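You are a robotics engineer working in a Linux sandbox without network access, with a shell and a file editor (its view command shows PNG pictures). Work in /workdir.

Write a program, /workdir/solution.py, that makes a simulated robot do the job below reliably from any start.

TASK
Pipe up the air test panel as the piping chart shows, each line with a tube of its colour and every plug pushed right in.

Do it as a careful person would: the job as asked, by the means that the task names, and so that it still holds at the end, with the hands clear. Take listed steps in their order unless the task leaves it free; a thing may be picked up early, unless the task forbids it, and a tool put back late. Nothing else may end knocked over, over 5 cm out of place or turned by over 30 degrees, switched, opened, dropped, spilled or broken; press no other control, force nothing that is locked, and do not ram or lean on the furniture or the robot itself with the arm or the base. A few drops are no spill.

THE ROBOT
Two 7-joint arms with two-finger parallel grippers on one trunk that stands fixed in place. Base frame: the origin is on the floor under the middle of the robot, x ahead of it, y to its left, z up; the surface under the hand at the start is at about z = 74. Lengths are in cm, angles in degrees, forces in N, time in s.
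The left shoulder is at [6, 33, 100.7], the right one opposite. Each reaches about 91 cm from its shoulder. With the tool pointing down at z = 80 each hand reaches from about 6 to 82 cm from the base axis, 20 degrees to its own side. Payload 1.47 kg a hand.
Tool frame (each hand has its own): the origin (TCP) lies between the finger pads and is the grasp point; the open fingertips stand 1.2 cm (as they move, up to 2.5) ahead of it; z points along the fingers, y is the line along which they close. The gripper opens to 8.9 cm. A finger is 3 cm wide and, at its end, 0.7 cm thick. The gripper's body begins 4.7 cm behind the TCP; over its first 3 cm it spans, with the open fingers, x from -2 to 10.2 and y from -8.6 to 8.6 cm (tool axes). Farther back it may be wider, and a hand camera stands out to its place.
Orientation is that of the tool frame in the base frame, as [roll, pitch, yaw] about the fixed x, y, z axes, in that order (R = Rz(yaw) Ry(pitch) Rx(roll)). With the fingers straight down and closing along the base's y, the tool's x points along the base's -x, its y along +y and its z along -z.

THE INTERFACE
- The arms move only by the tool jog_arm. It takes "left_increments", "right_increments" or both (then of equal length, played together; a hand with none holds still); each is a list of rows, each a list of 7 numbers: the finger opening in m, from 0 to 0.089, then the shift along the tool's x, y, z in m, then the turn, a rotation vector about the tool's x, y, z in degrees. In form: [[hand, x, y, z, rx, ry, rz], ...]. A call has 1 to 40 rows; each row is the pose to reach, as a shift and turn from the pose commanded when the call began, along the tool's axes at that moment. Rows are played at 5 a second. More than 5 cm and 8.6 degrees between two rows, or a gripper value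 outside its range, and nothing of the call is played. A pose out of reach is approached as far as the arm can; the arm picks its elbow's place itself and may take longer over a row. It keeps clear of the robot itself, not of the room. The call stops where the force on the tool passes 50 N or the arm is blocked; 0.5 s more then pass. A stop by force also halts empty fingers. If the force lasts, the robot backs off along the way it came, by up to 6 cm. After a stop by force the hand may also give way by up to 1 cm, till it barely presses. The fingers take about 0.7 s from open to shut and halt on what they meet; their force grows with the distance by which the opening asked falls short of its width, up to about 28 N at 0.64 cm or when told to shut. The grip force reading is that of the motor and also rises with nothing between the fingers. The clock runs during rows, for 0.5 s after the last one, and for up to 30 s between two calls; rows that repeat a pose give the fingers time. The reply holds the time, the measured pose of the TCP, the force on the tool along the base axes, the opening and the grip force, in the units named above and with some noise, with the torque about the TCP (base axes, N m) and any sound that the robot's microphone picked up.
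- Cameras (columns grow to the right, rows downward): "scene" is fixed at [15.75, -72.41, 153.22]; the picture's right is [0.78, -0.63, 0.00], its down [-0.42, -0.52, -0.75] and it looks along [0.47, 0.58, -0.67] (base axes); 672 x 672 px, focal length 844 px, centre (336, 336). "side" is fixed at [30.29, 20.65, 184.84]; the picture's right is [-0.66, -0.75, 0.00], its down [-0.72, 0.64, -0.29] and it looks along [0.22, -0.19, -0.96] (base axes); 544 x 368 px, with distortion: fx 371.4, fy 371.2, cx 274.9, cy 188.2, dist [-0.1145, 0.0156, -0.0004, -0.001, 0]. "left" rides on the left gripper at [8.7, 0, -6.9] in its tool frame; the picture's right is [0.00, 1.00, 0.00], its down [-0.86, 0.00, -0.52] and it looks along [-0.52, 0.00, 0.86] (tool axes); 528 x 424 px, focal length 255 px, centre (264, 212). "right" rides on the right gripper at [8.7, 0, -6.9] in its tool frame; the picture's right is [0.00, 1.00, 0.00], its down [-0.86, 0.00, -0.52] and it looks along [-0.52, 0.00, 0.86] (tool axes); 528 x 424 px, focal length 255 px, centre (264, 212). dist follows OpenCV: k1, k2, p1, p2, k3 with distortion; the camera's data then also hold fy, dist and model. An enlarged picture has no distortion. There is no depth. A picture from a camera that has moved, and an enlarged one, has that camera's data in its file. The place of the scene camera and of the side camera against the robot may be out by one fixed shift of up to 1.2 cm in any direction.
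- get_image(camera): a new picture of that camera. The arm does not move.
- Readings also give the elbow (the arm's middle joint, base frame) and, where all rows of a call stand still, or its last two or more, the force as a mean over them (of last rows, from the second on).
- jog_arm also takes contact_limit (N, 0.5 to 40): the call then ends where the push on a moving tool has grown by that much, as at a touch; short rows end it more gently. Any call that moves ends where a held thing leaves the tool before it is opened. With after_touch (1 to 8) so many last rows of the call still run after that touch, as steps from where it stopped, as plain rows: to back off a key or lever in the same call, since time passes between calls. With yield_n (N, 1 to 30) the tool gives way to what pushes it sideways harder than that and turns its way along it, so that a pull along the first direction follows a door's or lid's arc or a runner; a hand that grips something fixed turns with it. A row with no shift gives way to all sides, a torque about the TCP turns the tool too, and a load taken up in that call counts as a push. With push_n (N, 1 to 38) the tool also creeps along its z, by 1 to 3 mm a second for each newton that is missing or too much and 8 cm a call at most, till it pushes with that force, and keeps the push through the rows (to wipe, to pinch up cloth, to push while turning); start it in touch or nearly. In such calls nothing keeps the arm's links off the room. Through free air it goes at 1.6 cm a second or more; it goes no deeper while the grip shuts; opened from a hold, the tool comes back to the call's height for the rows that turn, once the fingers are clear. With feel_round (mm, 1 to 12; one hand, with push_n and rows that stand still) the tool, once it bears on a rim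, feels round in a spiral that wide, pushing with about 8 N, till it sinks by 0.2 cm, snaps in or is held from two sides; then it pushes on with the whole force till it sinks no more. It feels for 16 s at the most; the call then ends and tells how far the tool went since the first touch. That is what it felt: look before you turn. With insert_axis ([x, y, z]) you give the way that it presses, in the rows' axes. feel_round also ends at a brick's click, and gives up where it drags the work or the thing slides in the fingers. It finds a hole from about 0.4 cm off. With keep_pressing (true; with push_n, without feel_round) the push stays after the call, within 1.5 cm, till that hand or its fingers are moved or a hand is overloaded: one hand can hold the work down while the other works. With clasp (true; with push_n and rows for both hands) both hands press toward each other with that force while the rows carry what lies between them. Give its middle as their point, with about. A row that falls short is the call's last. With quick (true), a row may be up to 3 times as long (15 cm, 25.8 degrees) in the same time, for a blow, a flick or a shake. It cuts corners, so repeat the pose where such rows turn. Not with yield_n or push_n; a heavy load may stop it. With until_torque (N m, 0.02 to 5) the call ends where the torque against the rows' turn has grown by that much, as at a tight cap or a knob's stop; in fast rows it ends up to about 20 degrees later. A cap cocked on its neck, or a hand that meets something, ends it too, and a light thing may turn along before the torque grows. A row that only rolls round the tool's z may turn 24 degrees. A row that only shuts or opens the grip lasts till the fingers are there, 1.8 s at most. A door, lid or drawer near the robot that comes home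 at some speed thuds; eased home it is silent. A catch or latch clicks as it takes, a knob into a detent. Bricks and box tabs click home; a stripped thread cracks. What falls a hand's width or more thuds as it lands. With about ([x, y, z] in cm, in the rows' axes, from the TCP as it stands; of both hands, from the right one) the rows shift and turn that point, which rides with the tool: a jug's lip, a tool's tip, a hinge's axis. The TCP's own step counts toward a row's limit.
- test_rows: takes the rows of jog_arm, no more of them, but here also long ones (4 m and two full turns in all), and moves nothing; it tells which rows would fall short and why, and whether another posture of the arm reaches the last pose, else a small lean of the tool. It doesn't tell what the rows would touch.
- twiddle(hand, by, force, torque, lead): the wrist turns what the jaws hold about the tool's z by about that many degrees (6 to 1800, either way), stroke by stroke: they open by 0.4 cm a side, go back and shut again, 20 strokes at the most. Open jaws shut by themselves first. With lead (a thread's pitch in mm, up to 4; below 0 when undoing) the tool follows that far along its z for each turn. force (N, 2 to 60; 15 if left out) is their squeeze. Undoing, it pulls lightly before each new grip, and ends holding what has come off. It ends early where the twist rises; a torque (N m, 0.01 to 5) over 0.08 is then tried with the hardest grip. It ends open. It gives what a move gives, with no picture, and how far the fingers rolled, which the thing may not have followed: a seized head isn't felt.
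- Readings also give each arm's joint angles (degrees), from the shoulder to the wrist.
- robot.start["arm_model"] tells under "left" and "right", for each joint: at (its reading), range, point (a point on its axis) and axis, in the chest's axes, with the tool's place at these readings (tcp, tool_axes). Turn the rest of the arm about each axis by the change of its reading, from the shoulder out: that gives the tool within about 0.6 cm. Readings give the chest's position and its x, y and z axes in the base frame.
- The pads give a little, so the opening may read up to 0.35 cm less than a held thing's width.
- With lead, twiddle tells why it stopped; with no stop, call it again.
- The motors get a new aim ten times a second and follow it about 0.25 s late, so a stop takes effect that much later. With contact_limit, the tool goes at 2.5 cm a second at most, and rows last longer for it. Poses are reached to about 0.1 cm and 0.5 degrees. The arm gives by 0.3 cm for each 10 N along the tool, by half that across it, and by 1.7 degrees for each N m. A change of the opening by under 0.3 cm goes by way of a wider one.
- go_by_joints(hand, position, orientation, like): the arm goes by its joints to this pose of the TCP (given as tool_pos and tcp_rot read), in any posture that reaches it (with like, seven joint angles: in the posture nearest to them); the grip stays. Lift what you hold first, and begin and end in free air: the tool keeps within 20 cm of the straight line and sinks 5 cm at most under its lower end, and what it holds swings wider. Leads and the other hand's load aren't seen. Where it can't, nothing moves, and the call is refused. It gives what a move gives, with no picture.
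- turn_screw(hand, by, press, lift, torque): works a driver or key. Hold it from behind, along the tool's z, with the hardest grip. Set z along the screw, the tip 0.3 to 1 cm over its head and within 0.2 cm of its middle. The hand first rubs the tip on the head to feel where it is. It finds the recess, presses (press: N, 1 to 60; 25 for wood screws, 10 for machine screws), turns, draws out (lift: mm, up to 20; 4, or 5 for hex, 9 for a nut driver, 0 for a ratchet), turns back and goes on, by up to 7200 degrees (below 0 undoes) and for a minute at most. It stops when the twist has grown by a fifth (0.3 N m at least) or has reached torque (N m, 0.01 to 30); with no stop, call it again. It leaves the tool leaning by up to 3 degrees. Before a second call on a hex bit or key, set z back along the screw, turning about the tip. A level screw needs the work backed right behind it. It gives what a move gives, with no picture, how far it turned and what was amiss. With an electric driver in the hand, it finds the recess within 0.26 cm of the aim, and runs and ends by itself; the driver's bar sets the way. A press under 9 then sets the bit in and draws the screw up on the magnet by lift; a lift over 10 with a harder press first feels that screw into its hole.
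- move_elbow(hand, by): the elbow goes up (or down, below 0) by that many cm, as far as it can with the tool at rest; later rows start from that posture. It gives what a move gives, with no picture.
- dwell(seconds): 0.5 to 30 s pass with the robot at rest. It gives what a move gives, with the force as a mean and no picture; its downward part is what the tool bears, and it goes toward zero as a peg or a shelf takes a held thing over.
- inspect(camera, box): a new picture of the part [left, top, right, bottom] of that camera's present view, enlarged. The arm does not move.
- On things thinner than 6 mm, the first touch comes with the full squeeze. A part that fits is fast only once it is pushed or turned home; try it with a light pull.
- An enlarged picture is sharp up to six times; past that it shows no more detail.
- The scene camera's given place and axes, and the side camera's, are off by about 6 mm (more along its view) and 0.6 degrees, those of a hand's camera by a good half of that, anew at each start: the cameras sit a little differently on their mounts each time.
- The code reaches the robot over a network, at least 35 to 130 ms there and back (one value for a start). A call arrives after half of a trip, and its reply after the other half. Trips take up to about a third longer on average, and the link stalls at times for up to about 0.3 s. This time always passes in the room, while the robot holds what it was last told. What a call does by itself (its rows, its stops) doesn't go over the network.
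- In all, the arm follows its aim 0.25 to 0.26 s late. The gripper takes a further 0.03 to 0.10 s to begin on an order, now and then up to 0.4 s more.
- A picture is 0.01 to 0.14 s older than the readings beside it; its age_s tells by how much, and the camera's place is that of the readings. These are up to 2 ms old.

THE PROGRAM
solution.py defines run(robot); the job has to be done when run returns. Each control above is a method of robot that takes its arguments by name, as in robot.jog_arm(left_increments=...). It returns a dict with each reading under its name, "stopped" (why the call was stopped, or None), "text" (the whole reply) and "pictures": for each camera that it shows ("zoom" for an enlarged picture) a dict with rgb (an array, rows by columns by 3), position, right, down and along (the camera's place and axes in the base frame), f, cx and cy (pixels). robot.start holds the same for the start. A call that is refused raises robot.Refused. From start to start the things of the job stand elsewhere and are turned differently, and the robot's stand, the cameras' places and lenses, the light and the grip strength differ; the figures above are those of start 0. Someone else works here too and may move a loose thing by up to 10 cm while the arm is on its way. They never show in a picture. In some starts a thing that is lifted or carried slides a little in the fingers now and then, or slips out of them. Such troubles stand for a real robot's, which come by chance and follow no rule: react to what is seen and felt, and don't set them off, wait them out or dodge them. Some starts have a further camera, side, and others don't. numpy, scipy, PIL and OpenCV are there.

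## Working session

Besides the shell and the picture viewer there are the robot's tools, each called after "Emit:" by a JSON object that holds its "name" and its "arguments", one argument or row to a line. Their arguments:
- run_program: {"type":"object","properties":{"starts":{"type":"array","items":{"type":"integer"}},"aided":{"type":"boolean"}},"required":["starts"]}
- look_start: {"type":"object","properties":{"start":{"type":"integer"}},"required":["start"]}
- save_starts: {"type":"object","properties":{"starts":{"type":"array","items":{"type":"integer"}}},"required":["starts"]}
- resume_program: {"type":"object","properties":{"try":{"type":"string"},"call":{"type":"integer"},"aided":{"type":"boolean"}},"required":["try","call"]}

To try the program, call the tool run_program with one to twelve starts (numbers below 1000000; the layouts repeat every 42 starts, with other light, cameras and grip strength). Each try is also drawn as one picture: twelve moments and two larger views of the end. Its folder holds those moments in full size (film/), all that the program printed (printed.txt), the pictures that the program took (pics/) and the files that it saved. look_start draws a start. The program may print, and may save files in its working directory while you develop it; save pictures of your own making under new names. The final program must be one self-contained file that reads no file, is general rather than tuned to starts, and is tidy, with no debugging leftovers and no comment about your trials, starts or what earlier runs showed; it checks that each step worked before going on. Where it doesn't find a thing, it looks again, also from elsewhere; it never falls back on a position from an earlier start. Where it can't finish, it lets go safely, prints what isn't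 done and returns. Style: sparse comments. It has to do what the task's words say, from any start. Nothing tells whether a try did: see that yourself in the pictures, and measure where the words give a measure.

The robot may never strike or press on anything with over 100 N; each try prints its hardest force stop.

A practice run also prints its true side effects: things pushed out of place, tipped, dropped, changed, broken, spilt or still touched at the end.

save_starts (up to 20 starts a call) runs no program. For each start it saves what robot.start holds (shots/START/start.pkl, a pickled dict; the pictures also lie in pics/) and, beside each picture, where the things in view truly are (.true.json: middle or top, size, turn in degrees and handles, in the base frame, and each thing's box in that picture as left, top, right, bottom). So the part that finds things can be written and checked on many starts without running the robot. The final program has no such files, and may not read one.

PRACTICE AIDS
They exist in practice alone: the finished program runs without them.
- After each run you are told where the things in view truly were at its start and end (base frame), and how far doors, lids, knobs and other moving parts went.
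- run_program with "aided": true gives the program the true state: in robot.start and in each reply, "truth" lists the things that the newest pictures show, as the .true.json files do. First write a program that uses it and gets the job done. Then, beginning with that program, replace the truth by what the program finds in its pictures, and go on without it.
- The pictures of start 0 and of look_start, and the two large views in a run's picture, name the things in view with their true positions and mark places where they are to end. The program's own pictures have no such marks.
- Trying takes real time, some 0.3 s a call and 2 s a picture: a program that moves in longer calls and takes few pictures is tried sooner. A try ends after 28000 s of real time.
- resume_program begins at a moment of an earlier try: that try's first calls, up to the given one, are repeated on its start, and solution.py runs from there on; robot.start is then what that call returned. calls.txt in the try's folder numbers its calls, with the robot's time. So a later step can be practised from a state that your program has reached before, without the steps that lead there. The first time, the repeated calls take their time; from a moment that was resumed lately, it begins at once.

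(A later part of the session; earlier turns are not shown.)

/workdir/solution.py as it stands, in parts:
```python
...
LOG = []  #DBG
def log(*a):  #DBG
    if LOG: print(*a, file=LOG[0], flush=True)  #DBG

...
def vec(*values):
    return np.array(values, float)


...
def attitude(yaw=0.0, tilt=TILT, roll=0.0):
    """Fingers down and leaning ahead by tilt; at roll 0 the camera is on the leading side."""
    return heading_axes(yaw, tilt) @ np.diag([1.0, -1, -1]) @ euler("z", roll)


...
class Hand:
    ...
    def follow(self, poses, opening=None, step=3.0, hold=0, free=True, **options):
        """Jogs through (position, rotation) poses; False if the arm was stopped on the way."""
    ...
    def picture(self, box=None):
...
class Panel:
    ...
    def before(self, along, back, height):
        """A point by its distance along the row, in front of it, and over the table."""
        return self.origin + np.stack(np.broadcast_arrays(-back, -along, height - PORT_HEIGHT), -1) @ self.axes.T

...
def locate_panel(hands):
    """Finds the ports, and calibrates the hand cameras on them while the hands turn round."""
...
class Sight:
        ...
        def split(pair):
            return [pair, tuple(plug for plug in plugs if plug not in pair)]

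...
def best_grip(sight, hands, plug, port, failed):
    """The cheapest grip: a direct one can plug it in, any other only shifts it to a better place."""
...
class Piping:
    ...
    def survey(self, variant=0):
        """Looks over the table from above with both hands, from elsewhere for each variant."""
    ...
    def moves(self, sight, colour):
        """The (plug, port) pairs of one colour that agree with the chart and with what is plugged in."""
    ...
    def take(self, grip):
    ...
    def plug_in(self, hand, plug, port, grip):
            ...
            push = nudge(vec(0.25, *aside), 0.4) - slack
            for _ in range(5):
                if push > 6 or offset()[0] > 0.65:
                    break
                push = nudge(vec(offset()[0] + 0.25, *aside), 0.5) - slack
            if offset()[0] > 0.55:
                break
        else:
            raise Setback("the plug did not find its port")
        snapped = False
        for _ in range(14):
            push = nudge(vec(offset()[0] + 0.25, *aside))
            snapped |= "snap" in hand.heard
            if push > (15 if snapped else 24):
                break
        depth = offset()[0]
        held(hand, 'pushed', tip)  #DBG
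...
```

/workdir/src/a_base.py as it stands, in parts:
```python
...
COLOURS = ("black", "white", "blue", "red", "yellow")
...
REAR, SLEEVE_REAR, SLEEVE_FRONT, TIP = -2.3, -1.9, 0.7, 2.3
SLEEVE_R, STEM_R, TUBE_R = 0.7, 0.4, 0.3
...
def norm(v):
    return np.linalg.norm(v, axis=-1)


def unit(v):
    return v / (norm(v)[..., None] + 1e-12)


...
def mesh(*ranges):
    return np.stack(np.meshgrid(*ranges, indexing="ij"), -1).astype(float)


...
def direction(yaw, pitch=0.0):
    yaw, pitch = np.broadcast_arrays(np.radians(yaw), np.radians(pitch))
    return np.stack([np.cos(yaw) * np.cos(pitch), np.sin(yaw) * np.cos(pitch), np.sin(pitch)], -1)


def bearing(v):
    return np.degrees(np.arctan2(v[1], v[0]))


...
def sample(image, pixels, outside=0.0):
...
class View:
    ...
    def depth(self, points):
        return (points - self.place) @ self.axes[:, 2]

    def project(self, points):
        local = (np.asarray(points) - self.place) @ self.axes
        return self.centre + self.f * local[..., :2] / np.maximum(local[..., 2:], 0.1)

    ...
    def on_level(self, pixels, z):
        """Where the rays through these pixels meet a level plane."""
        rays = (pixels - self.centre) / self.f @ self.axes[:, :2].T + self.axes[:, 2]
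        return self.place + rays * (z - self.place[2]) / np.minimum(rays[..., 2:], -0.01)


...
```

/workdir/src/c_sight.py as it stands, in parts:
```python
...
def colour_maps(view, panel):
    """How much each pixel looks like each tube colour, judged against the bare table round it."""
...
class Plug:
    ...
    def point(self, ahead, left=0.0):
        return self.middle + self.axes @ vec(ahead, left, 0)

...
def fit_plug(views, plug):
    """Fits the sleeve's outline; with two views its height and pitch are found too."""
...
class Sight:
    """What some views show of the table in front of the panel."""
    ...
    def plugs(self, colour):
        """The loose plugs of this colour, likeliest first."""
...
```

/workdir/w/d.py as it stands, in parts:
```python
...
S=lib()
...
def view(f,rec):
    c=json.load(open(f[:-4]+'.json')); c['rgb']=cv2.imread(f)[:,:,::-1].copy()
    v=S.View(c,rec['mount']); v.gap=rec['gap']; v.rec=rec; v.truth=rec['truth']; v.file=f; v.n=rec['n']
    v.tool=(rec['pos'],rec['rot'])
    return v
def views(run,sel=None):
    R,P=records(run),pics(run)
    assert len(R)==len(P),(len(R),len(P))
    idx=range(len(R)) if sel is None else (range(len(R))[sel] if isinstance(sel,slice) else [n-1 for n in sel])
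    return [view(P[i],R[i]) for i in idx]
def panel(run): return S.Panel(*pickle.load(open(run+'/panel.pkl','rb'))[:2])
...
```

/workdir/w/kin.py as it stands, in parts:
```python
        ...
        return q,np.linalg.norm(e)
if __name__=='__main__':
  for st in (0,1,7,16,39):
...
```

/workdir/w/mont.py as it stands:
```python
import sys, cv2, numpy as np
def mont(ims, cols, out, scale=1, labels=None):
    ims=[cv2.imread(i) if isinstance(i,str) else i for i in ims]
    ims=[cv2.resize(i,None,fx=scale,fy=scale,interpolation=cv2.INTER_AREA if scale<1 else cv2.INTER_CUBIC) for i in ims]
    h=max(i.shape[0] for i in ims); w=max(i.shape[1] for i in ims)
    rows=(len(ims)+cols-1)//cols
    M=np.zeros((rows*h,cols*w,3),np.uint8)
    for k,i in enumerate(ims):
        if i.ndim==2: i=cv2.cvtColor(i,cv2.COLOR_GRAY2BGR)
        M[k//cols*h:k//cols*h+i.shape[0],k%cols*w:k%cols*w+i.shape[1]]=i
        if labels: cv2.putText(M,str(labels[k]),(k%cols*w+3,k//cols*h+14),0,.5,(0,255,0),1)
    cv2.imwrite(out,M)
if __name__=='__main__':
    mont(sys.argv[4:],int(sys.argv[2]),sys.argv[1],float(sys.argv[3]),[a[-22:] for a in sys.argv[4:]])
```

```bash
cd /workdir; grep -E "SNAP|EXTRA|refused" runs/013_start33/log.txt | cut -c1-200; ./py - <<'EOF'
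from d import *
V=views('runs/013_start33',slice(-16,None))
mont([v.rgb[:,:,::-1] for v in V[::2]+V[1::2]],4,'/tmp/a.png',.65)
EOF
```

```text
    . 2.8 l [ 44.11  15.15 100.04] [180.0, 14.8, -179.8] F [ 1.   0.2 -0.7] gap 8.86 el 39.42 [  54  -22  -23  135  -20   54 -138] EXTRA {'left hand out of reach, approached as far as the arm can': 'r
    . 5.5 r [ 44.05 -23.04  99.94] [-179.9, 14.8, 180.0] F [-0.2 -0.2 -0.6] gap 8.88 el -40.11 [  38  -28  -19  141  -18   53 -151] EXTRA {'right hand out of reach, approached as far as the arm can': 
SNAP 4 19 20 [57.25 37.87 80.84] [-0.24  0.   -0.16] [([60.4, 42.2, 74.7], -97.0, 90), ([58.9, 37.9, 78.7], -90.0, 90)]
SNAP 8 21 22 [57.14 37.9  84.87] [ 0.19  0.02 -0.26] [([60.4, 42.4, 74.7], -90.0, 90), ([58.8, 37.9, 82.7], -90.0, 90)]
SNAP 13 23 24 [57.16 37.93 89.83] [ 0.15 -0.11 -0.4 ] [([60.3, 42.6, 74.8], -80.0, 79), ([58.8, 37.9, 87.7], -90.0, 90)]
SNAP 20 25 26 [57.19 38.02 96.85] [ 0.03 -0.05 -0.01] [([56.4, 45.9, 75.5], -42.0, 59), ([58.9, 38.0, 94.7], -90.0, 90)]
SNAP 30 27 28 [ 57.09  37.97 106.95] [ 0.03  0.04 -0.33] [([49.4, 43.3, 76.2], 15.0, 22), ([58.8, 38.0, 104.8], -90.0, 90)]
SNAP down 29 30 [57.09 37.97 83.92] [ 0.12 -0.13 -0.37] [([58.0, 48.1, 74.7], -68.0, 90), ([58.8, 38.0, 81.8], -90.0, 90)]
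SNAP -8 31 32 [57.25 29.93 83.89] [-0.23 -0.35 -0.1 ] [([56.5, 42.9, 74.7], -57.0, 90), ([58.9, 29.9, 81.7], -90.0, 90)]
SNAP -16 33 34 [57.14 21.94 83.96] [ 0.05 -0.5  -0.32] [([56.0, 35.3, 74.7], -55.0, 90), ([58.8, 21.9, 81.8], -90.0, 90)]
```

View /tmp/a.png

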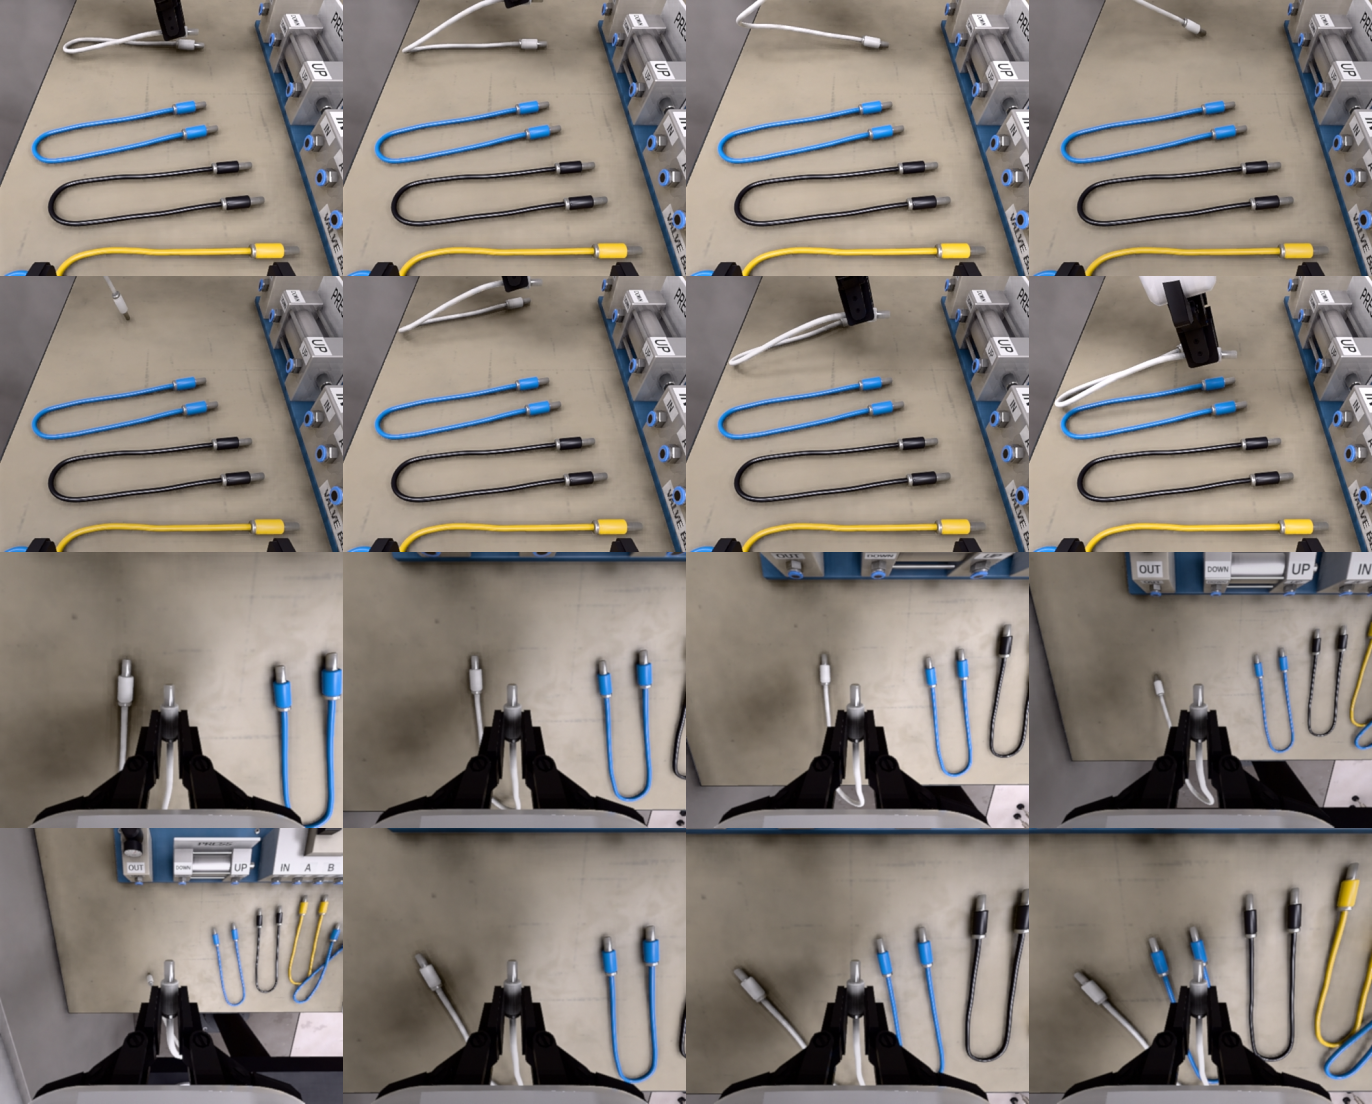

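```bash
cd /workdir && cat > w/e.py <<'EOF'


def run(robot):
    LOG.extend([open('log.txt','w'),open('views.pkl','wb')])
    j=Piping(robot); j.panel=p=locate_panel(j.hands); L,R=j.hands
    pickle.dump((p.origin,p.yaw),open('panel.pkl','wb'))
    sight=j.survey()
    plug,port=[m for m in j.moves(sight,'red') if m[1]=='EJECTOR AIR'][0]
    grip=best_grip(sight,[R],plug,port,[])
    j.take(grip)
    def snap(tag):
        w=R.picture()
        me=R.pos+R.rot@vec(.86,0,2.62)
        log('SNAP',tag,w.n,[(vec(*t['centre'])-me,(t['yaw']+180)%180-90,t.get('tilt')) for t in w.truth if t['name']=='red plug' and t['centre'][2]<77])
    for h in (9.3,7):
      for ang in (0,25,45,65):
        end=vec(90,5); d=vec(np.cos(np.radians(ang)),-np.sin(np.radians(ang)))
        st=end-15*d
        R.follow([(p.before(78,st[1]+2,h),attitude()),(p.before(68,st[1]+2,h),attitude())],step=2); snap('inward')
        R.follow([(p.before(*st,h),attitude()),(p.before(*end,h),attitude())],step=1.5); snap((h,ang))
EOF
cat src/*.py w/e.py > solution.py; cat > /tmp/h.py <<'EOF'
from d import *
import re,ast
for r in sorted(glob.glob('runs/012_*')):
    for line in open(r+'/log.txt'):
        if 'fitted' in line: f=re.search(r'<(\w+) \[([^\]]*)\] y(\S+) p(\S+)',line); ft=ast.literal_eval(line[line.index('> ')+2:]); rec=[]
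        if 'HELD' in line and 'pushed' not in line:
            tip=np.array(re.search(r'tip \[([^\]]*)\]',line)[1].split(),float); t=ast.literal_eval(line[line.index('] ')+2:])
            rec.append((round(tip[2],2),t[0][1][2],t[0][3],t[0][2]) if t else None)
        if 'PLUGGED' in line or 'find its' in line:
            a=re.search(r'aside (\([^)]*\))',line)
            if not a or a[1]!='(0, 0)': print(f[1],'fit z',f[2].split()[2],'p',f[4],'true',ft and (ft[0][1][2],ft[0][3]),rec,a and a[1])
EOF
./py /tmp/h.py
```

```text
black fit z 74.74 p 1.6 true (74.7, 90) [(74.8, 74.7, 90, -96.0), (78.82, 78.7, 90, -90.0)] (0, 0.25)
white fit z 74.74 p 9.8 true (74.7, 91) [(75.13, 74.7, 90, -85.0), (79.06, 78.9, 82, -90.0)] (0, 0.25)
white fit z 74.66 p 8.3 true (74.7, 90) [(75.0, 74.7, 90, -44.0), (78.6, 78.7, 82, -88.0)] (0, 0.25)
white fit z 74.57 p -17.6 true (74.7, 90) [(73.87, 74.7, 89, -33.0), (78.75, 79.3, 97, -90.0)] None
white fit z 74.82 p 7.8 true (74.7, 90) [(75.13, 74.7, 90, -107.0), (78.66, 78.5, 82, -88.0)] (0, 0.25)
blue fit z 74.76 p 1.3 true (74.7, 90) [(74.81, 74.7, 90, -79.0), (78.93, 78.8, 90, -89.0)] (0, 0.25)
blue fit z 75.15 p -22.1 true (75.2, 69) [(74.29, 75.2, 69, -153.0), (78.73, 79.3, 77, -97.0)] None
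white fit z 74.93 p 3.8 true (74.7, 90) [(75.08, 74.7, 90, -104.0), (78.77, 78.5, 86, -90.0)] (0, 0.5)
white fit z 74.28 p -4.6 true (74.7, 90) [(74.09, 74.7, 90, -67.0), (78.62, 79.0, 94, -88.0)] (0, 0.5)
white fit z 75.15 p -23.0 true (75.2, 73) [(74.25, 75.2, 73, -49.0), (78.73, 79.4, 81, -90.0)] None
blue fit z 74.94 p -1.3 true (74.8, 82) [(74.89, 74.8, 82, -145.0), (78.67, 78.5, 82, -92.0)] (0, 0.5)
white fit z 75.24 p 0.8 true (74.7, 90) [(75.27, 74.7, 90, -108.0), (78.59, 78.0, 90, -92.0)] (0, 0.5)
white fit z 74.87 p 2.9 true (74.7, 90) [(74.98, 74.7, 90, -17.0), (78.83, 78.5, 90, -89.0)] (0, 0.25)
red fit z 74.82 p -1.0 true [] [None, None] (0, 0.25)
yellow fit z 74.73 p -0.3 true [] [None, None] (0, -0.25)
white fit z 74.77 p -11.2 true (74.7, 87) [(74.32, 74.7, 87, 175.0), (78.84, 78.9, 95, -89.0)] (0, -0.25)
blue fit z 74.87 p -1.6 true (74.8, 85) [(74.8, 74.8, 85, -122.0), (79.0, 78.9, 85, -90.0)] (0, 0.25)
```

Emit:
{"name": "run_program", "arguments": {
  "starts": [33],
  "aided": true
}}

```text
start 33: the program ran to its end; ended at 120 s after 73 calls; force stops 0; side effects: ap red tube5 b is still touched; picture: runs/014_start33/film.png
truly, at the start (base frame, cm): black air tube middle [53.0, 12.5, 74.4]; black plug middle [64.3, 16.3, 74.7], turned -83.0 degrees; black plug middle [64.9, 11.5, 74.7], turned -83.0 degrees; white air tube middle [53.9, 39.1, 74.4]; white plug middle [65.3, 43.0, 74.7], turned -83.0 degrees; white plug middle [65.9, 38.2, 74.7], turned -83.0 degrees; blue air tube middle [49.5, -1.0, 74.9]; blue plug middle [60.9, -3.2, 74.7], turned 82.0 degrees; blue plug middle [58.7, -7.8, 74.8], turned 49.0 degrees; white air tube middle [45.1, -13.6, 74.4]; white plug middle [56.6, -10.1, 74.7], turned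 -84.0 degrees; white plug middle [57.1, -14.9, 74.7], turned -84.0 degrees; blue air tube middle [49.0, 21.5, 74.4]; blue plug middle [59.8, 26.7, 74.7], turned -76.0 degrees; blue plug middle [61.0, 22.1, 74.7], turned -76.0 degrees; red air tube middle [50.0, -31.9, 74.4]
truly, at the end (base frame, cm): black air tube middle [53.0, 12.5, 74.4]; black plug middle [64.3, 16.3, 74.7], turned -83.0 degrees; black plug middle [64.9, 11.5, 74.7], turned -83.0 degrees; white air tube middle [53.9, 39.1, 74.4]; white plug middle [65.3, 43.0, 74.7], turned -83.0 degrees; white plug middle [65.9, 38.2, 74.7], turned -83.0 degrees; blue air tube middle [49.5, -1.0, 74.9]; blue plug middle [60.9, -3.2, 74.7], turned 82.0 degrees; blue plug middle [58.7, -7.8, 74.8], turned 49.0 degrees; white air tube middle [45.1, -13.6, 74.4]; white plug middle [56.6, -10.1, 74.7], turned -84.0 degrees; white plug middle [57.1, -14.9, 74.7], turned -84.0 degrees; blue air tube middle [49.0, 21.5, 74.4]; blue plug middle [59.8, 26.7, 74.7], turned -76.0 degrees; blue plug middle [61.0, 22.1, 74.7], turned -76.0 degrees; red air tube middle [54.3, -43.1, 75.6]
```

```bash
cd /workdir; grep -E "SNAP|refused" runs/014_start33/log.txt | cut -c1-200
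```

```text
SNAP inward 19 []
SNAP (9.3, 0) 20 []
SNAP inward 21 []
SNAP (9.3, 25) 22 []
SNAP inward 23 []
SNAP (9.3, 45) 24 []
SNAP inward 25 []
SNAP (9.3, 65) 26 []
SNAP inward 27 []
SNAP (7, 0) 28 []
SNAP inward 29 []
SNAP (7, 25) 30 []
SNAP inward 31 []
SNAP (7, 45) 32 []
SNAP inward 33 []
SNAP (7, 65) 34 []
```

```bash
cd /workdir && ./py - <<'EOF'
from d import *
r='runs/014_start33';p=panel(r);V=views(r,slice(-16,None))
for v in V:
    me=v.tool[0]+v.tool[1]@[.86,0,2.62]
    P=[q for q in S.Sight([v],p).plugs('red')]
    print(v.n,[((q.middle-me)[:2],round(q.yaw),round(q.likeness,2)) for q in P[:1]])
mont([v.rgb[:,:,::-1] for v in V],8,'/tmp/a.png',.35)
EOF
```

```text
19 [(array([-1.9 ,  0.08]), -18, 0.42)]
20 [(array([-2.47, 13.16]), 34, 1.0)]
21 [(array([-3.32,  0.33]), 164, 0.47)]
22 [(array([-4.81, 15.1 ]), 46, 0.99)]
23 [(array([-3.32,  0.33]), 161, 0.72)]
24 [(array([-7.13, 16.18]), 55, 0.99)]
25 [(array([-3.17,  0.28]), 160, 0.7)]
26 [(array([-7.24, 15.01]), 53, 0.99)]
27 [(array([ 0.41, -1.68]), -26, 0.64)]
28 [(array([-1.66, 13.65]), 29, 1.0)]
29 []
30 [(array([-3.65, 14.21]), 37, 1.0)]
31 [(array([ 0.61, -1.12]), -23, 0.58)]
32 [(array([-6.83, 16.41]), 52, 1.0)]
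33 [(array([ 0.63, -1.78]), -25, 0.71)]
34 [(array([-6.8 , 14.84]), 48, 1.0)]
```

View /tmp/a.png

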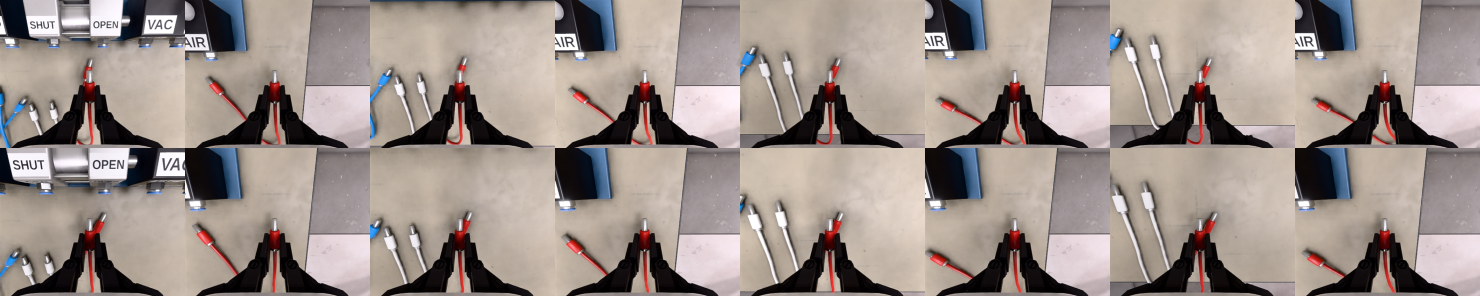

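```bash
cd /workdir && cat >> w/d.py <<'EOF'
import re,ast
def close_cases(pattern):
    out=[]
    for r in sorted(glob.glob(pattern)):
        for line in open(r+'/log.txt'):
            if line.startswith('CLOSE'): ns=ast.literal_eval(re.search(r'\[[\d, ]+\]',line)[0])
            if line.startswith('   fitted'):
                f=re.search(r'<(\w+) \[([^\]]*)\] y(\S+) p(\S+)',line); t=ast.literal_eval(line[line.index('> ')+2:])
                q=S.Plug(f[1],np.array(f[2].split(),float),float(f[3]),float(f[4])); T=None
                if t and t[0][0].startswith(f[1]): T=S.Plug(f[1],np.array(t[0][1]),q.yaw+(t[0][2]+90-q.yaw+90)%180-90,(t[0][3] or 0)-90)
                out.append((r,ns,q,T))
    return out
def held_cases(pattern,tag):
    out=[]
    for r in sorted(glob.glob(pattern)):
        for line in open(r+'/log.txt'):
            if line.startswith('HANDLE'): c=line.split()[2][1:]
            if 'HELD '+tag in line:
                t=ast.literal_eval(line[line.index('] ')+2:]); out.append((r,int(line.split()[2]),c,t[0] if t and t[0][0].startswith(c) else None))
    return out
PAL=np.array([[255,0,255],[255,255,255],[255,100,0],[0,0,255],[0,255,255],[0,90,0]],np.float32)
EOF
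./py - <<'EOF'
from d import *
ims=[]
C=[c for c in close_cases('runs/012_*') if c[3] and c[2].colour=='white']
C.sort(key=lambda c:-abs(c[2].pitch-c[3].pitch))
for r,ns,q,T in C[:6]:
    p=panel(r)
    for v in views(r,ns):
        m=np.clip(S.colour_maps(v,p)@PAL,0,255).astype(np.uint8); u=v.project(T.middle)
        ims.append(np.vstack([cv2.getRectSubPix(x,(110,160),tuple(u)) for x in (v.rgb[:,:,::-1].copy(),m)]))
H=held_cases('runs/012_*','ready')
for a,b in zip(H[:48:4],H[2::4]):
    ims.append(np.vstack([cv2.resize(views(r,[n])[0].rgb[20:404,132:396,::-1],(110,160),interpolation=cv2.INTER_AREA) for r,n,c,t in (a,b)]))
mont(ims,12,'/tmp/a.png',1.2)
EOF
```

```text
(no output)
```

View /tmp/a.png

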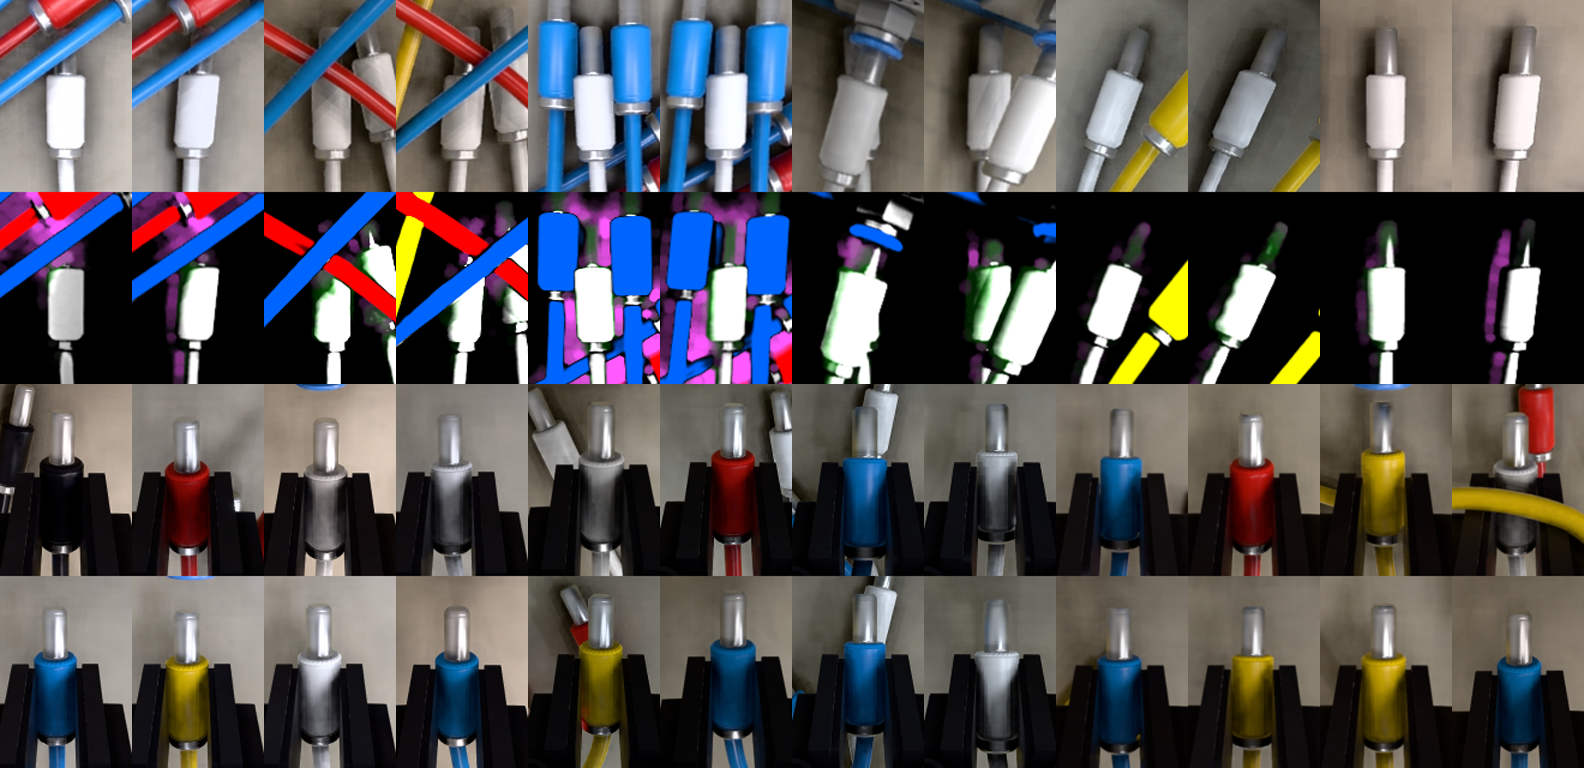

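```bash
cd /workdir && cat > w/edge.py <<'EOF'
from d import *
from S import *
def outline(view, poses):
    """For each pose, points on the plug's visible edges and the directions across them."""
    axis = direction(poses[:, 3], poses[:, 4])
    across = unit(np.cross(axis, poses[:, :3] - view.place))
    frames = np.stack([axis, across, np.cross(axis, across)], 1)
    camera_ahead = ((view.place - poses[:, :3]) * axis).sum(-1)
    parts = []
    for first, last, radius in ((SLEEVE_REAR + 0.2, SLEEVE_FRONT - 0.2, SLEEVE_R), (SLEEVE_FRONT + 0.35, TIP - 0.2, STEM_R)):
        for ahead, side in product(np.arange(first, last + 0.01, 0.2), (-1, 1)):
            parts.append((ahead, side * radius, 0.03*radius, 0, 1, 0))
    for ahead, radius, faces, angles in ((REAR, COL, -1, (-55, -40, 40, 55)), (SLEEVE_REAR, COL, 0, range(-45, 46, 15)),
                                 (SLEEVE_FRONT, SLEEVE_R-.07, 1, (-60, -50, -40, 40, 50, 60)), (SLEEVE_FRONT, STEM_R, 0, (-40, -20, 0, 20, 40)), (TIP, STEM_R-.07, 1, (-40, -20, 0, 20, 40))):
        parts += [(ahead, radius * np.sin(a), radius * np.cos(a), 1, 0, faces) for a in np.radians(angles)]
    parts = np.array(parts)
    local = np.repeat(parts[None, :, :3], len(poses), 0)
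    local[..., 2] *= np.where((camera_ahead[:, None] - parts[:, 0]) * parts[:, 5] > 0, -1, 1)
    return poses[:, None, :3] + local @ frames, parts[:, 3:5] @ frames[:, :2]
COL=.62
G0=.25
def edge_image(view, point, width):
    sigma = 0.7 * width * view.f / view.depth(point)
    return cv2.GaussianBlur(np.log(view.rgb.astype(np.float32) + OFF), (0, 0), sigma)
OFF=40
def edge_fit(view, image, poses, width):
    points, normals = outline(view, poses)
    step = norm(sample(image, view.project(points + width * normals)) - sample(image, view.project(points - width * normals)))
    return (step / (step + G0)).mean(1)
def climb(score, pose, moves):
    moves = mesh(*[(0, -1, 1)] * len(moves)).reshape(-1, len(moves)) @ np.array(moves)
    for scale in (1, 0.4, 0.16):
        for _ in range(8):
            k = score(pose + scale * moves).argmax()
            pose = pose + scale * moves[k]
            if k == 0:
                break
    return pose
def stereo(V, q):
    ray=(q.middle-V[0].place); ray/=ray[2]
    pose=np.r_[q.middle,q.yaw,0]
    M=np.array([[.08,0,0,0,0],[0,.08,0,0,0],[*(.2*ray),0,0],[0,0,0,2,0],[0,0,0,0,5]])
    for w in (.09,.045):
        I=[edge_image(v,q.middle,w) for v in V]
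        sc=lambda P: sum(edge_fit(v,i,P,w) for v,i in zip(V,I))
        if w>.05:
            G=pose+mesh(np.arange(-1,9),np.arange(-6,4)).reshape(-1,2)@M[[2,4]]; pose=G[sc(G).argmax()]
        pose=climb(sc,pose,M*w/.09)
    return Plug(q.colour,pose[:3],*pose[3:])
if __name__=='__main__':
    E=[]
    for r,ns,q,T in close_cases('runs/012_*'):
        if not T: continue
        p=panel(r); V=views(r,ns); sg=Sight(V,p)
        g=fit_plug(V[:1],Plug(q.colour,V[0].on_level(V[0].project(q.middle),74.7),q.yaw))
        if g.likeness<.65: continue
        e=stereo(V,g)
        E.append([COLOURS.index(q.colour)]+[x for f in (q,e) for x in (*((f.middle-T.middle)@T.axes),f.yaw-T.yaw,abs(f.pitch)-abs(T.pitch) if abs(T.pitch)>2 else f.pitch)])
    E=np.array(E)
    for k in range(3): x=E[E[:,0]==k,1:]; print(len(x),'\n',np.median(x,0),'\n',x.std(0),'\n',abs(x).max(0))
    for r,n,c,t in held_cases('runs/012_*','ready'):
        if not t: continue
        v=views(r,[n])[0]; pos,rot=v.tool
        m=pos+rot@[.88,0,2.05]; ray=unit(m+[1,0,0]-v.place)
        M=np.array([[.08,0,0,0,0],[0,.04,0,0,0],[*(.2*ray),0,0],[0,0,0,1,0],[0,0,0,0,5]]); pose=np.r_[m,bearing(rot[:,0]),0]
        for w in (.06,.025):
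            I=edge_image(v,m,w); sc=lambda P: edge_fit(v,I,P,w)
            if w>.05:
                G=pose+mesh(np.arange(-12,13),np.arange(-5,6),np.arange(-6,7)).reshape(-1,3)@M[[0,2,4]]; pose=G[sc(G).argmax()]
            pose=climb(sc,pose,M*w/.06)
        e=Plug(c,pose[:3],*pose[3:]); T=Plug(c,np.array(t[1]),t[2]+90,t[3]-90)
        print(r[-3:],n,c,'pitch',T.pitch,round(e.pitch),'tip err',e.point(TIP)-T.point(TIP),sc(pose[None]))
EOF
./py w/edge.py
```

```text
10 
 [-0.    0.01 -0.11  0.15  0.7  -0.    0.01 -0.11  0.28  1.1 ] 
 [0.02 0.05 0.08 0.61 1.21 0.03 0.04 0.06 0.71 1.99] 
 [0.03 0.12 0.19 1.   2.6  0.05 0.08 0.19 1.98 4.5 ]
29 
 [-0.   -0.08 -0.04  0.1   2.9   0.02 -0.01 -0.03  0.26 -0.5 ] 
 [0.09 0.07 0.24 1.65 6.28 0.07 0.05 0.09 0.87 1.94] 
 [ 0.32  0.25  0.66  4.3  17.6   0.32  0.12  0.22  2.18  5.  ]
29 
 [ 0.03 -0.02  0.01 -0.2   0.    0.03  0.01 -0.08 -0.24  0.6 ] 
 [0.05 0.05 0.08 3.48 2.31 0.04 0.04 0.07 3.53 1.96] 
 [ 0.1   0.1   0.18 11.3   6.7   0.15  0.09  0.27 11.78  4.9 ]
rt0 18 black pitch 0 -3 tip err [-0.31  0.01 -0.71] [0.44]
rt0 25 black pitch 0 0 tip err [-0.15 -0.05 -0.31] [0.48]
rt0 32 blue pitch 1 19 tip err [0.25 0.08 1.77] [0.46]
rt0 85 blue pitch 0 0 tip err [-0.01  0.07 -0.19] [0.48]
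rt0 92 white pitch -8 -43 tip err [-0.12 -0.11  0.53] [0.44]
rt0 104 white pitch -8 -21 tip err [-0.07 -0.19  0.99] [0.39]
rt0 116 white pitch 0 16 tip err [-1.48 -0.01  1.29] [0.49]
rt0 123 white pitch 7 20 tip err [-1.46 -0.27  2.22] [0.45]
rt0 147 white pitch -8 -18 tip err [-1.21 -0.06  0.1 ] [0.48]
rt0 164 blue pitch 0 -4 tip err [ 0.03  0.13 -0.23] [0.49]
rt0 176 blue pitch 3 2 tip err [ 4.51 -0.01 -0.17] [0.53]
t17 18 black pitch 0 -1 tip err [-0.08 -0.03 -0.62] [0.42]
t17 25 white pitch 0 -31 tip err [-0.07  0.08  0.21] [0.44]
t17 79 blue pitch 0 17 tip err [0.08 0.01 1.47] [0.42]
t17 86 blue pitch 0 -5 tip err [-0.32  0.04 -1.09] [0.47]
t17 93 blue pitch -5 -33 tip err [-0.36  0.02 -0.95] [0.47]
t17 100 blue pitch -13 -11 tip err [ 0.02  0.37 -0.06] [0.63]
t17 138 black pitch 1 0 tip err [-0.17  0.06 -0.65] [0.46]
t17 164 blue pitch 0 -16 tip err [-0.08  0.07  0.23] [0.56]
t17 178 white pitch 2 -37 tip err [ 4.47 -0.16 -0.08] [0.46]
t17 185 white pitch -4 -35 tip err [-1.77  0.01  0.07] [0.5]
t17 196 white pitch 4 -26 tip err [-1.74 -0.01  0.03] [0.5]
t17 207 white pitch -9 -21 tip err [-0.47  0.22 -1.32] [0.5]
t21 18 blue pitch 0 -50 tip err [-0.63 -0.02 -1.07] [0.44]
t21 25 blue pitch 0 -11 tip err [-0.1   0.02  0.31] [0.48]
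t21 32 white pitch -4 -36 tip err [-0.2   0.12 -0.16] [0.44]
t21 39 blue pitch -8 -25 tip err [-0.16  0.21 -0.13] [0.48]
t21 46 blue pitch 0 -2 tip err [-0.3   0.13 -0.67] [0.45]
t21 74 black pitch -1 -33 tip err [-0.65  0.11 -1.12] [0.41]
t21 208 white pitch 0 -34 tip err [-0.39  0.17  0.24] [0.45]
t21 215 white pitch 0 -45 tip err [-1.42 -0.04 -0.52] [0.5]
t21 222 white pitch 0 -23 tip err [-1.58 -0.08 -0.19] [0.43]
rt7 22 blue pitch 0 -54 tip err [-0.96  0.   -1.02] [0.5]
rt7 29 blue pitch 0 -9 tip err [-0.17  0.06 -0.81] [0.51]
rt7 36 white pitch 0 -19 tip err [-1.41  0.08 -0.54] [0.42]
rt7 76 white pitch 0 -24 tip err [-0.27 -0.03 -0.24] [0.44]
rt7 83 black pitch 0 -2 tip err [-0.28 -0.03 -0.65] [0.38]
rt7 90 black pitch 0 -2 tip err [-0.06  0.09 -0.47] [0.45]
rt7 102 white pitch -1 -40 tip err [ 4.35 -0.07 -0.11] [0.47]
rt7 109 white pitch 5 -11 tip err [-0.34 -0.12 -0.72] [0.52]
rt7 116 blue pitch 0 1 tip err [ 0.05 -0.05 -0.08] [0.57]
rt7 128 blue pitch -5 -8 tip err [-0.1   0.02 -0.49] [0.5]
```

```bash
cd /workdir && grep -h -B12 -A4 "passed its limit" runs/012_start17/log.txt | grep -E "fitted|grip|CLOSE|SETB| l " | cut -c1-160;  grep -h -B1 thud runs/012_*/log.txt | cut -c1-150 | sed -E 's/F \[.*gap/gap/' | head -30;  ./py - <<'EOF'
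from d import *
V=views('runs/012_start17',[110,140,143,145])
mont([v.rgb[:,:,::-1] for v in V],4,'/tmp/a.png',.7,[v.n for v in V])
EOF
```

```text
CLOSE [143, 142] [<blue [55.69 12.72 74.63] y33.8 p0.0 L1.00>]
   fitted <blue [55.63 12.69 74.75] y34.7 p-7.8 L1.00> [('blue plug', [55.6, 12.6, 74.8], -49.0, 79)]
   grip <sleeve DIRECT right [54.89 12.19 74.87] y35 t15.0 open2.7 sq0.00 c2.4>
   HELD gripped 144 tip [57.6  13.85 74.43] [('blue plug', [55.6, 12.5, 74.8], -49.0, 79)]
SETBACK the plug could not be carried to its port
   HELD gripped 91 tip [64.05 29.66 75.13] [('white plug', [61.8, 29.5, 74.7], -85.0, 90)]
    . 513.5 l [61.53  1.52 81.3 ] [179.5, -7.2, -0.3] gap 1.41 el 19.63 [38 38 -9 92  4 44 28] EXTRA {'heard': 'thud'}
--
    . 638.2 r [ 54.27 -34.36  76.58] [179.8, -0.1, -5.0] gap 1.38 el -31.89 [  6  22  -8 126   5  32   0] 
    . 640.5 r [ 54.32 -34.48  90.78] [179.8, -0.1, -5.1] gap 1.33 el -32.89 [  7   6  -9 120   1  54   3] EXTRA {'heard': 'thud'}
--
    . 829.3 r [ 46.6  -30.31  77.09] [-179.9, 0.3, 0.2] gap 1.33 el -32.69 [ -2  10   5 142  -2  28   5] 
    . 830.8 r [ 46.65 -30.44  91.  ] [-179.9, 0.2, 0.2] gap 1.33 el -32.21 [ -2  -8   6 135   1  53   3] EXTRA {'heard': 'thud'}
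--
    . 624.3 r [ 50.47 -28.28  90.83] [-179.2, -23.6, -0.5] gap 2.23 el -33.78 [ 12 -12  -7 149  -9  19  14] 
    . 626.1 r [ 38.63 -27.41 110.86] [179.9, -16.2, 0.0] gap 2.15 el -36.8 [ 14 -42  -1 134  -5  72  14] EXTRA {'heard': 'thud'}
--
HANDLE 656.1 <black [29.41 13.54 74.63] y156.0 p0.0 L0.65> REGULATOR OUT <sleeve shift left [30.23 13.17 74.63] y-24 t15.0 open2.9 sq0.00 c3.6>
    . 677.0 l [20.43  9.81 87.11] [-180.0, -14.9, -24.2] gap 2.96 el 45.51 [ 52 -45  15 174   2  39  38] EXTRA {'heard': 'thud'}
--
    . 752.9 l [41.83 22.75 90.9 ] [-179.7, -0.2, -8.7] gap 1.12 el 32.01 [  5 -15  11 142   3  52   5] 
    . 754.8 l [ 38.66  17.59 110.93] [-179.9, -15.8, -0.1] gap 1.3 el 39.1 [ 31 -34   0 128  -9  72  32] EXTRA {'heard': 'thud, thu
--
    . 870.4 l [46.57  5.11 90.83] [-180.0, -0.1, 9.9] gap 1.36 el 29.27 [ 12   9  23 118  -4  55  48] 
    . 872.1 l [ 38.66  17.65 110.89] [-179.9, -16.1, -0.3] gap 1.36 el 39.13 [ 31 -34   0 129  -9  72  32] EXTRA {'heard': 'thud'}
--
    . 914.5 l [42.75  5.17 90.81] [179.8, 0.2, 18.8] gap 1.4 el 29.45 [ 18   2  20 124  -1  53  56] 
    . 916.0 l [ 38.67  17.61 110.89] [180.0, -16.1, -0.2] gap 1.33 el 39.25 [ 31 -34   0 129  -9  71  32] EXTRA {'heard': 'thud'}
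--
    . 696.8 r [ 57.34 -43.58  76.91] [179.9, -15.2, -100.1] gap 1.54 el -38.03 [-18  29  12 114 -32  43 117] 
    . 699.1 r [ 57.44 -43.62  90.88] [179.7, -15.1, -100.0] gap 1.54 el -35.71 [-19  15  15 109 -22  60 106] EXTRA {'heard': 'thud'
--
    . 708.0 l [ 38.61  12.36 110.92] [-180.0, -16.1, -0.1] gap 1.35 el 39.21 [ 41 -28  -2 124 -12  72  41] 
    . 710.2 r [ 38.54 -32.64 111.02] [-179.9, -16.2, -0.3] gap 2.19 el -33.14 [  1 -43   0 134   0  72   1] EXTRA {'heard': 'thud'}
--
```

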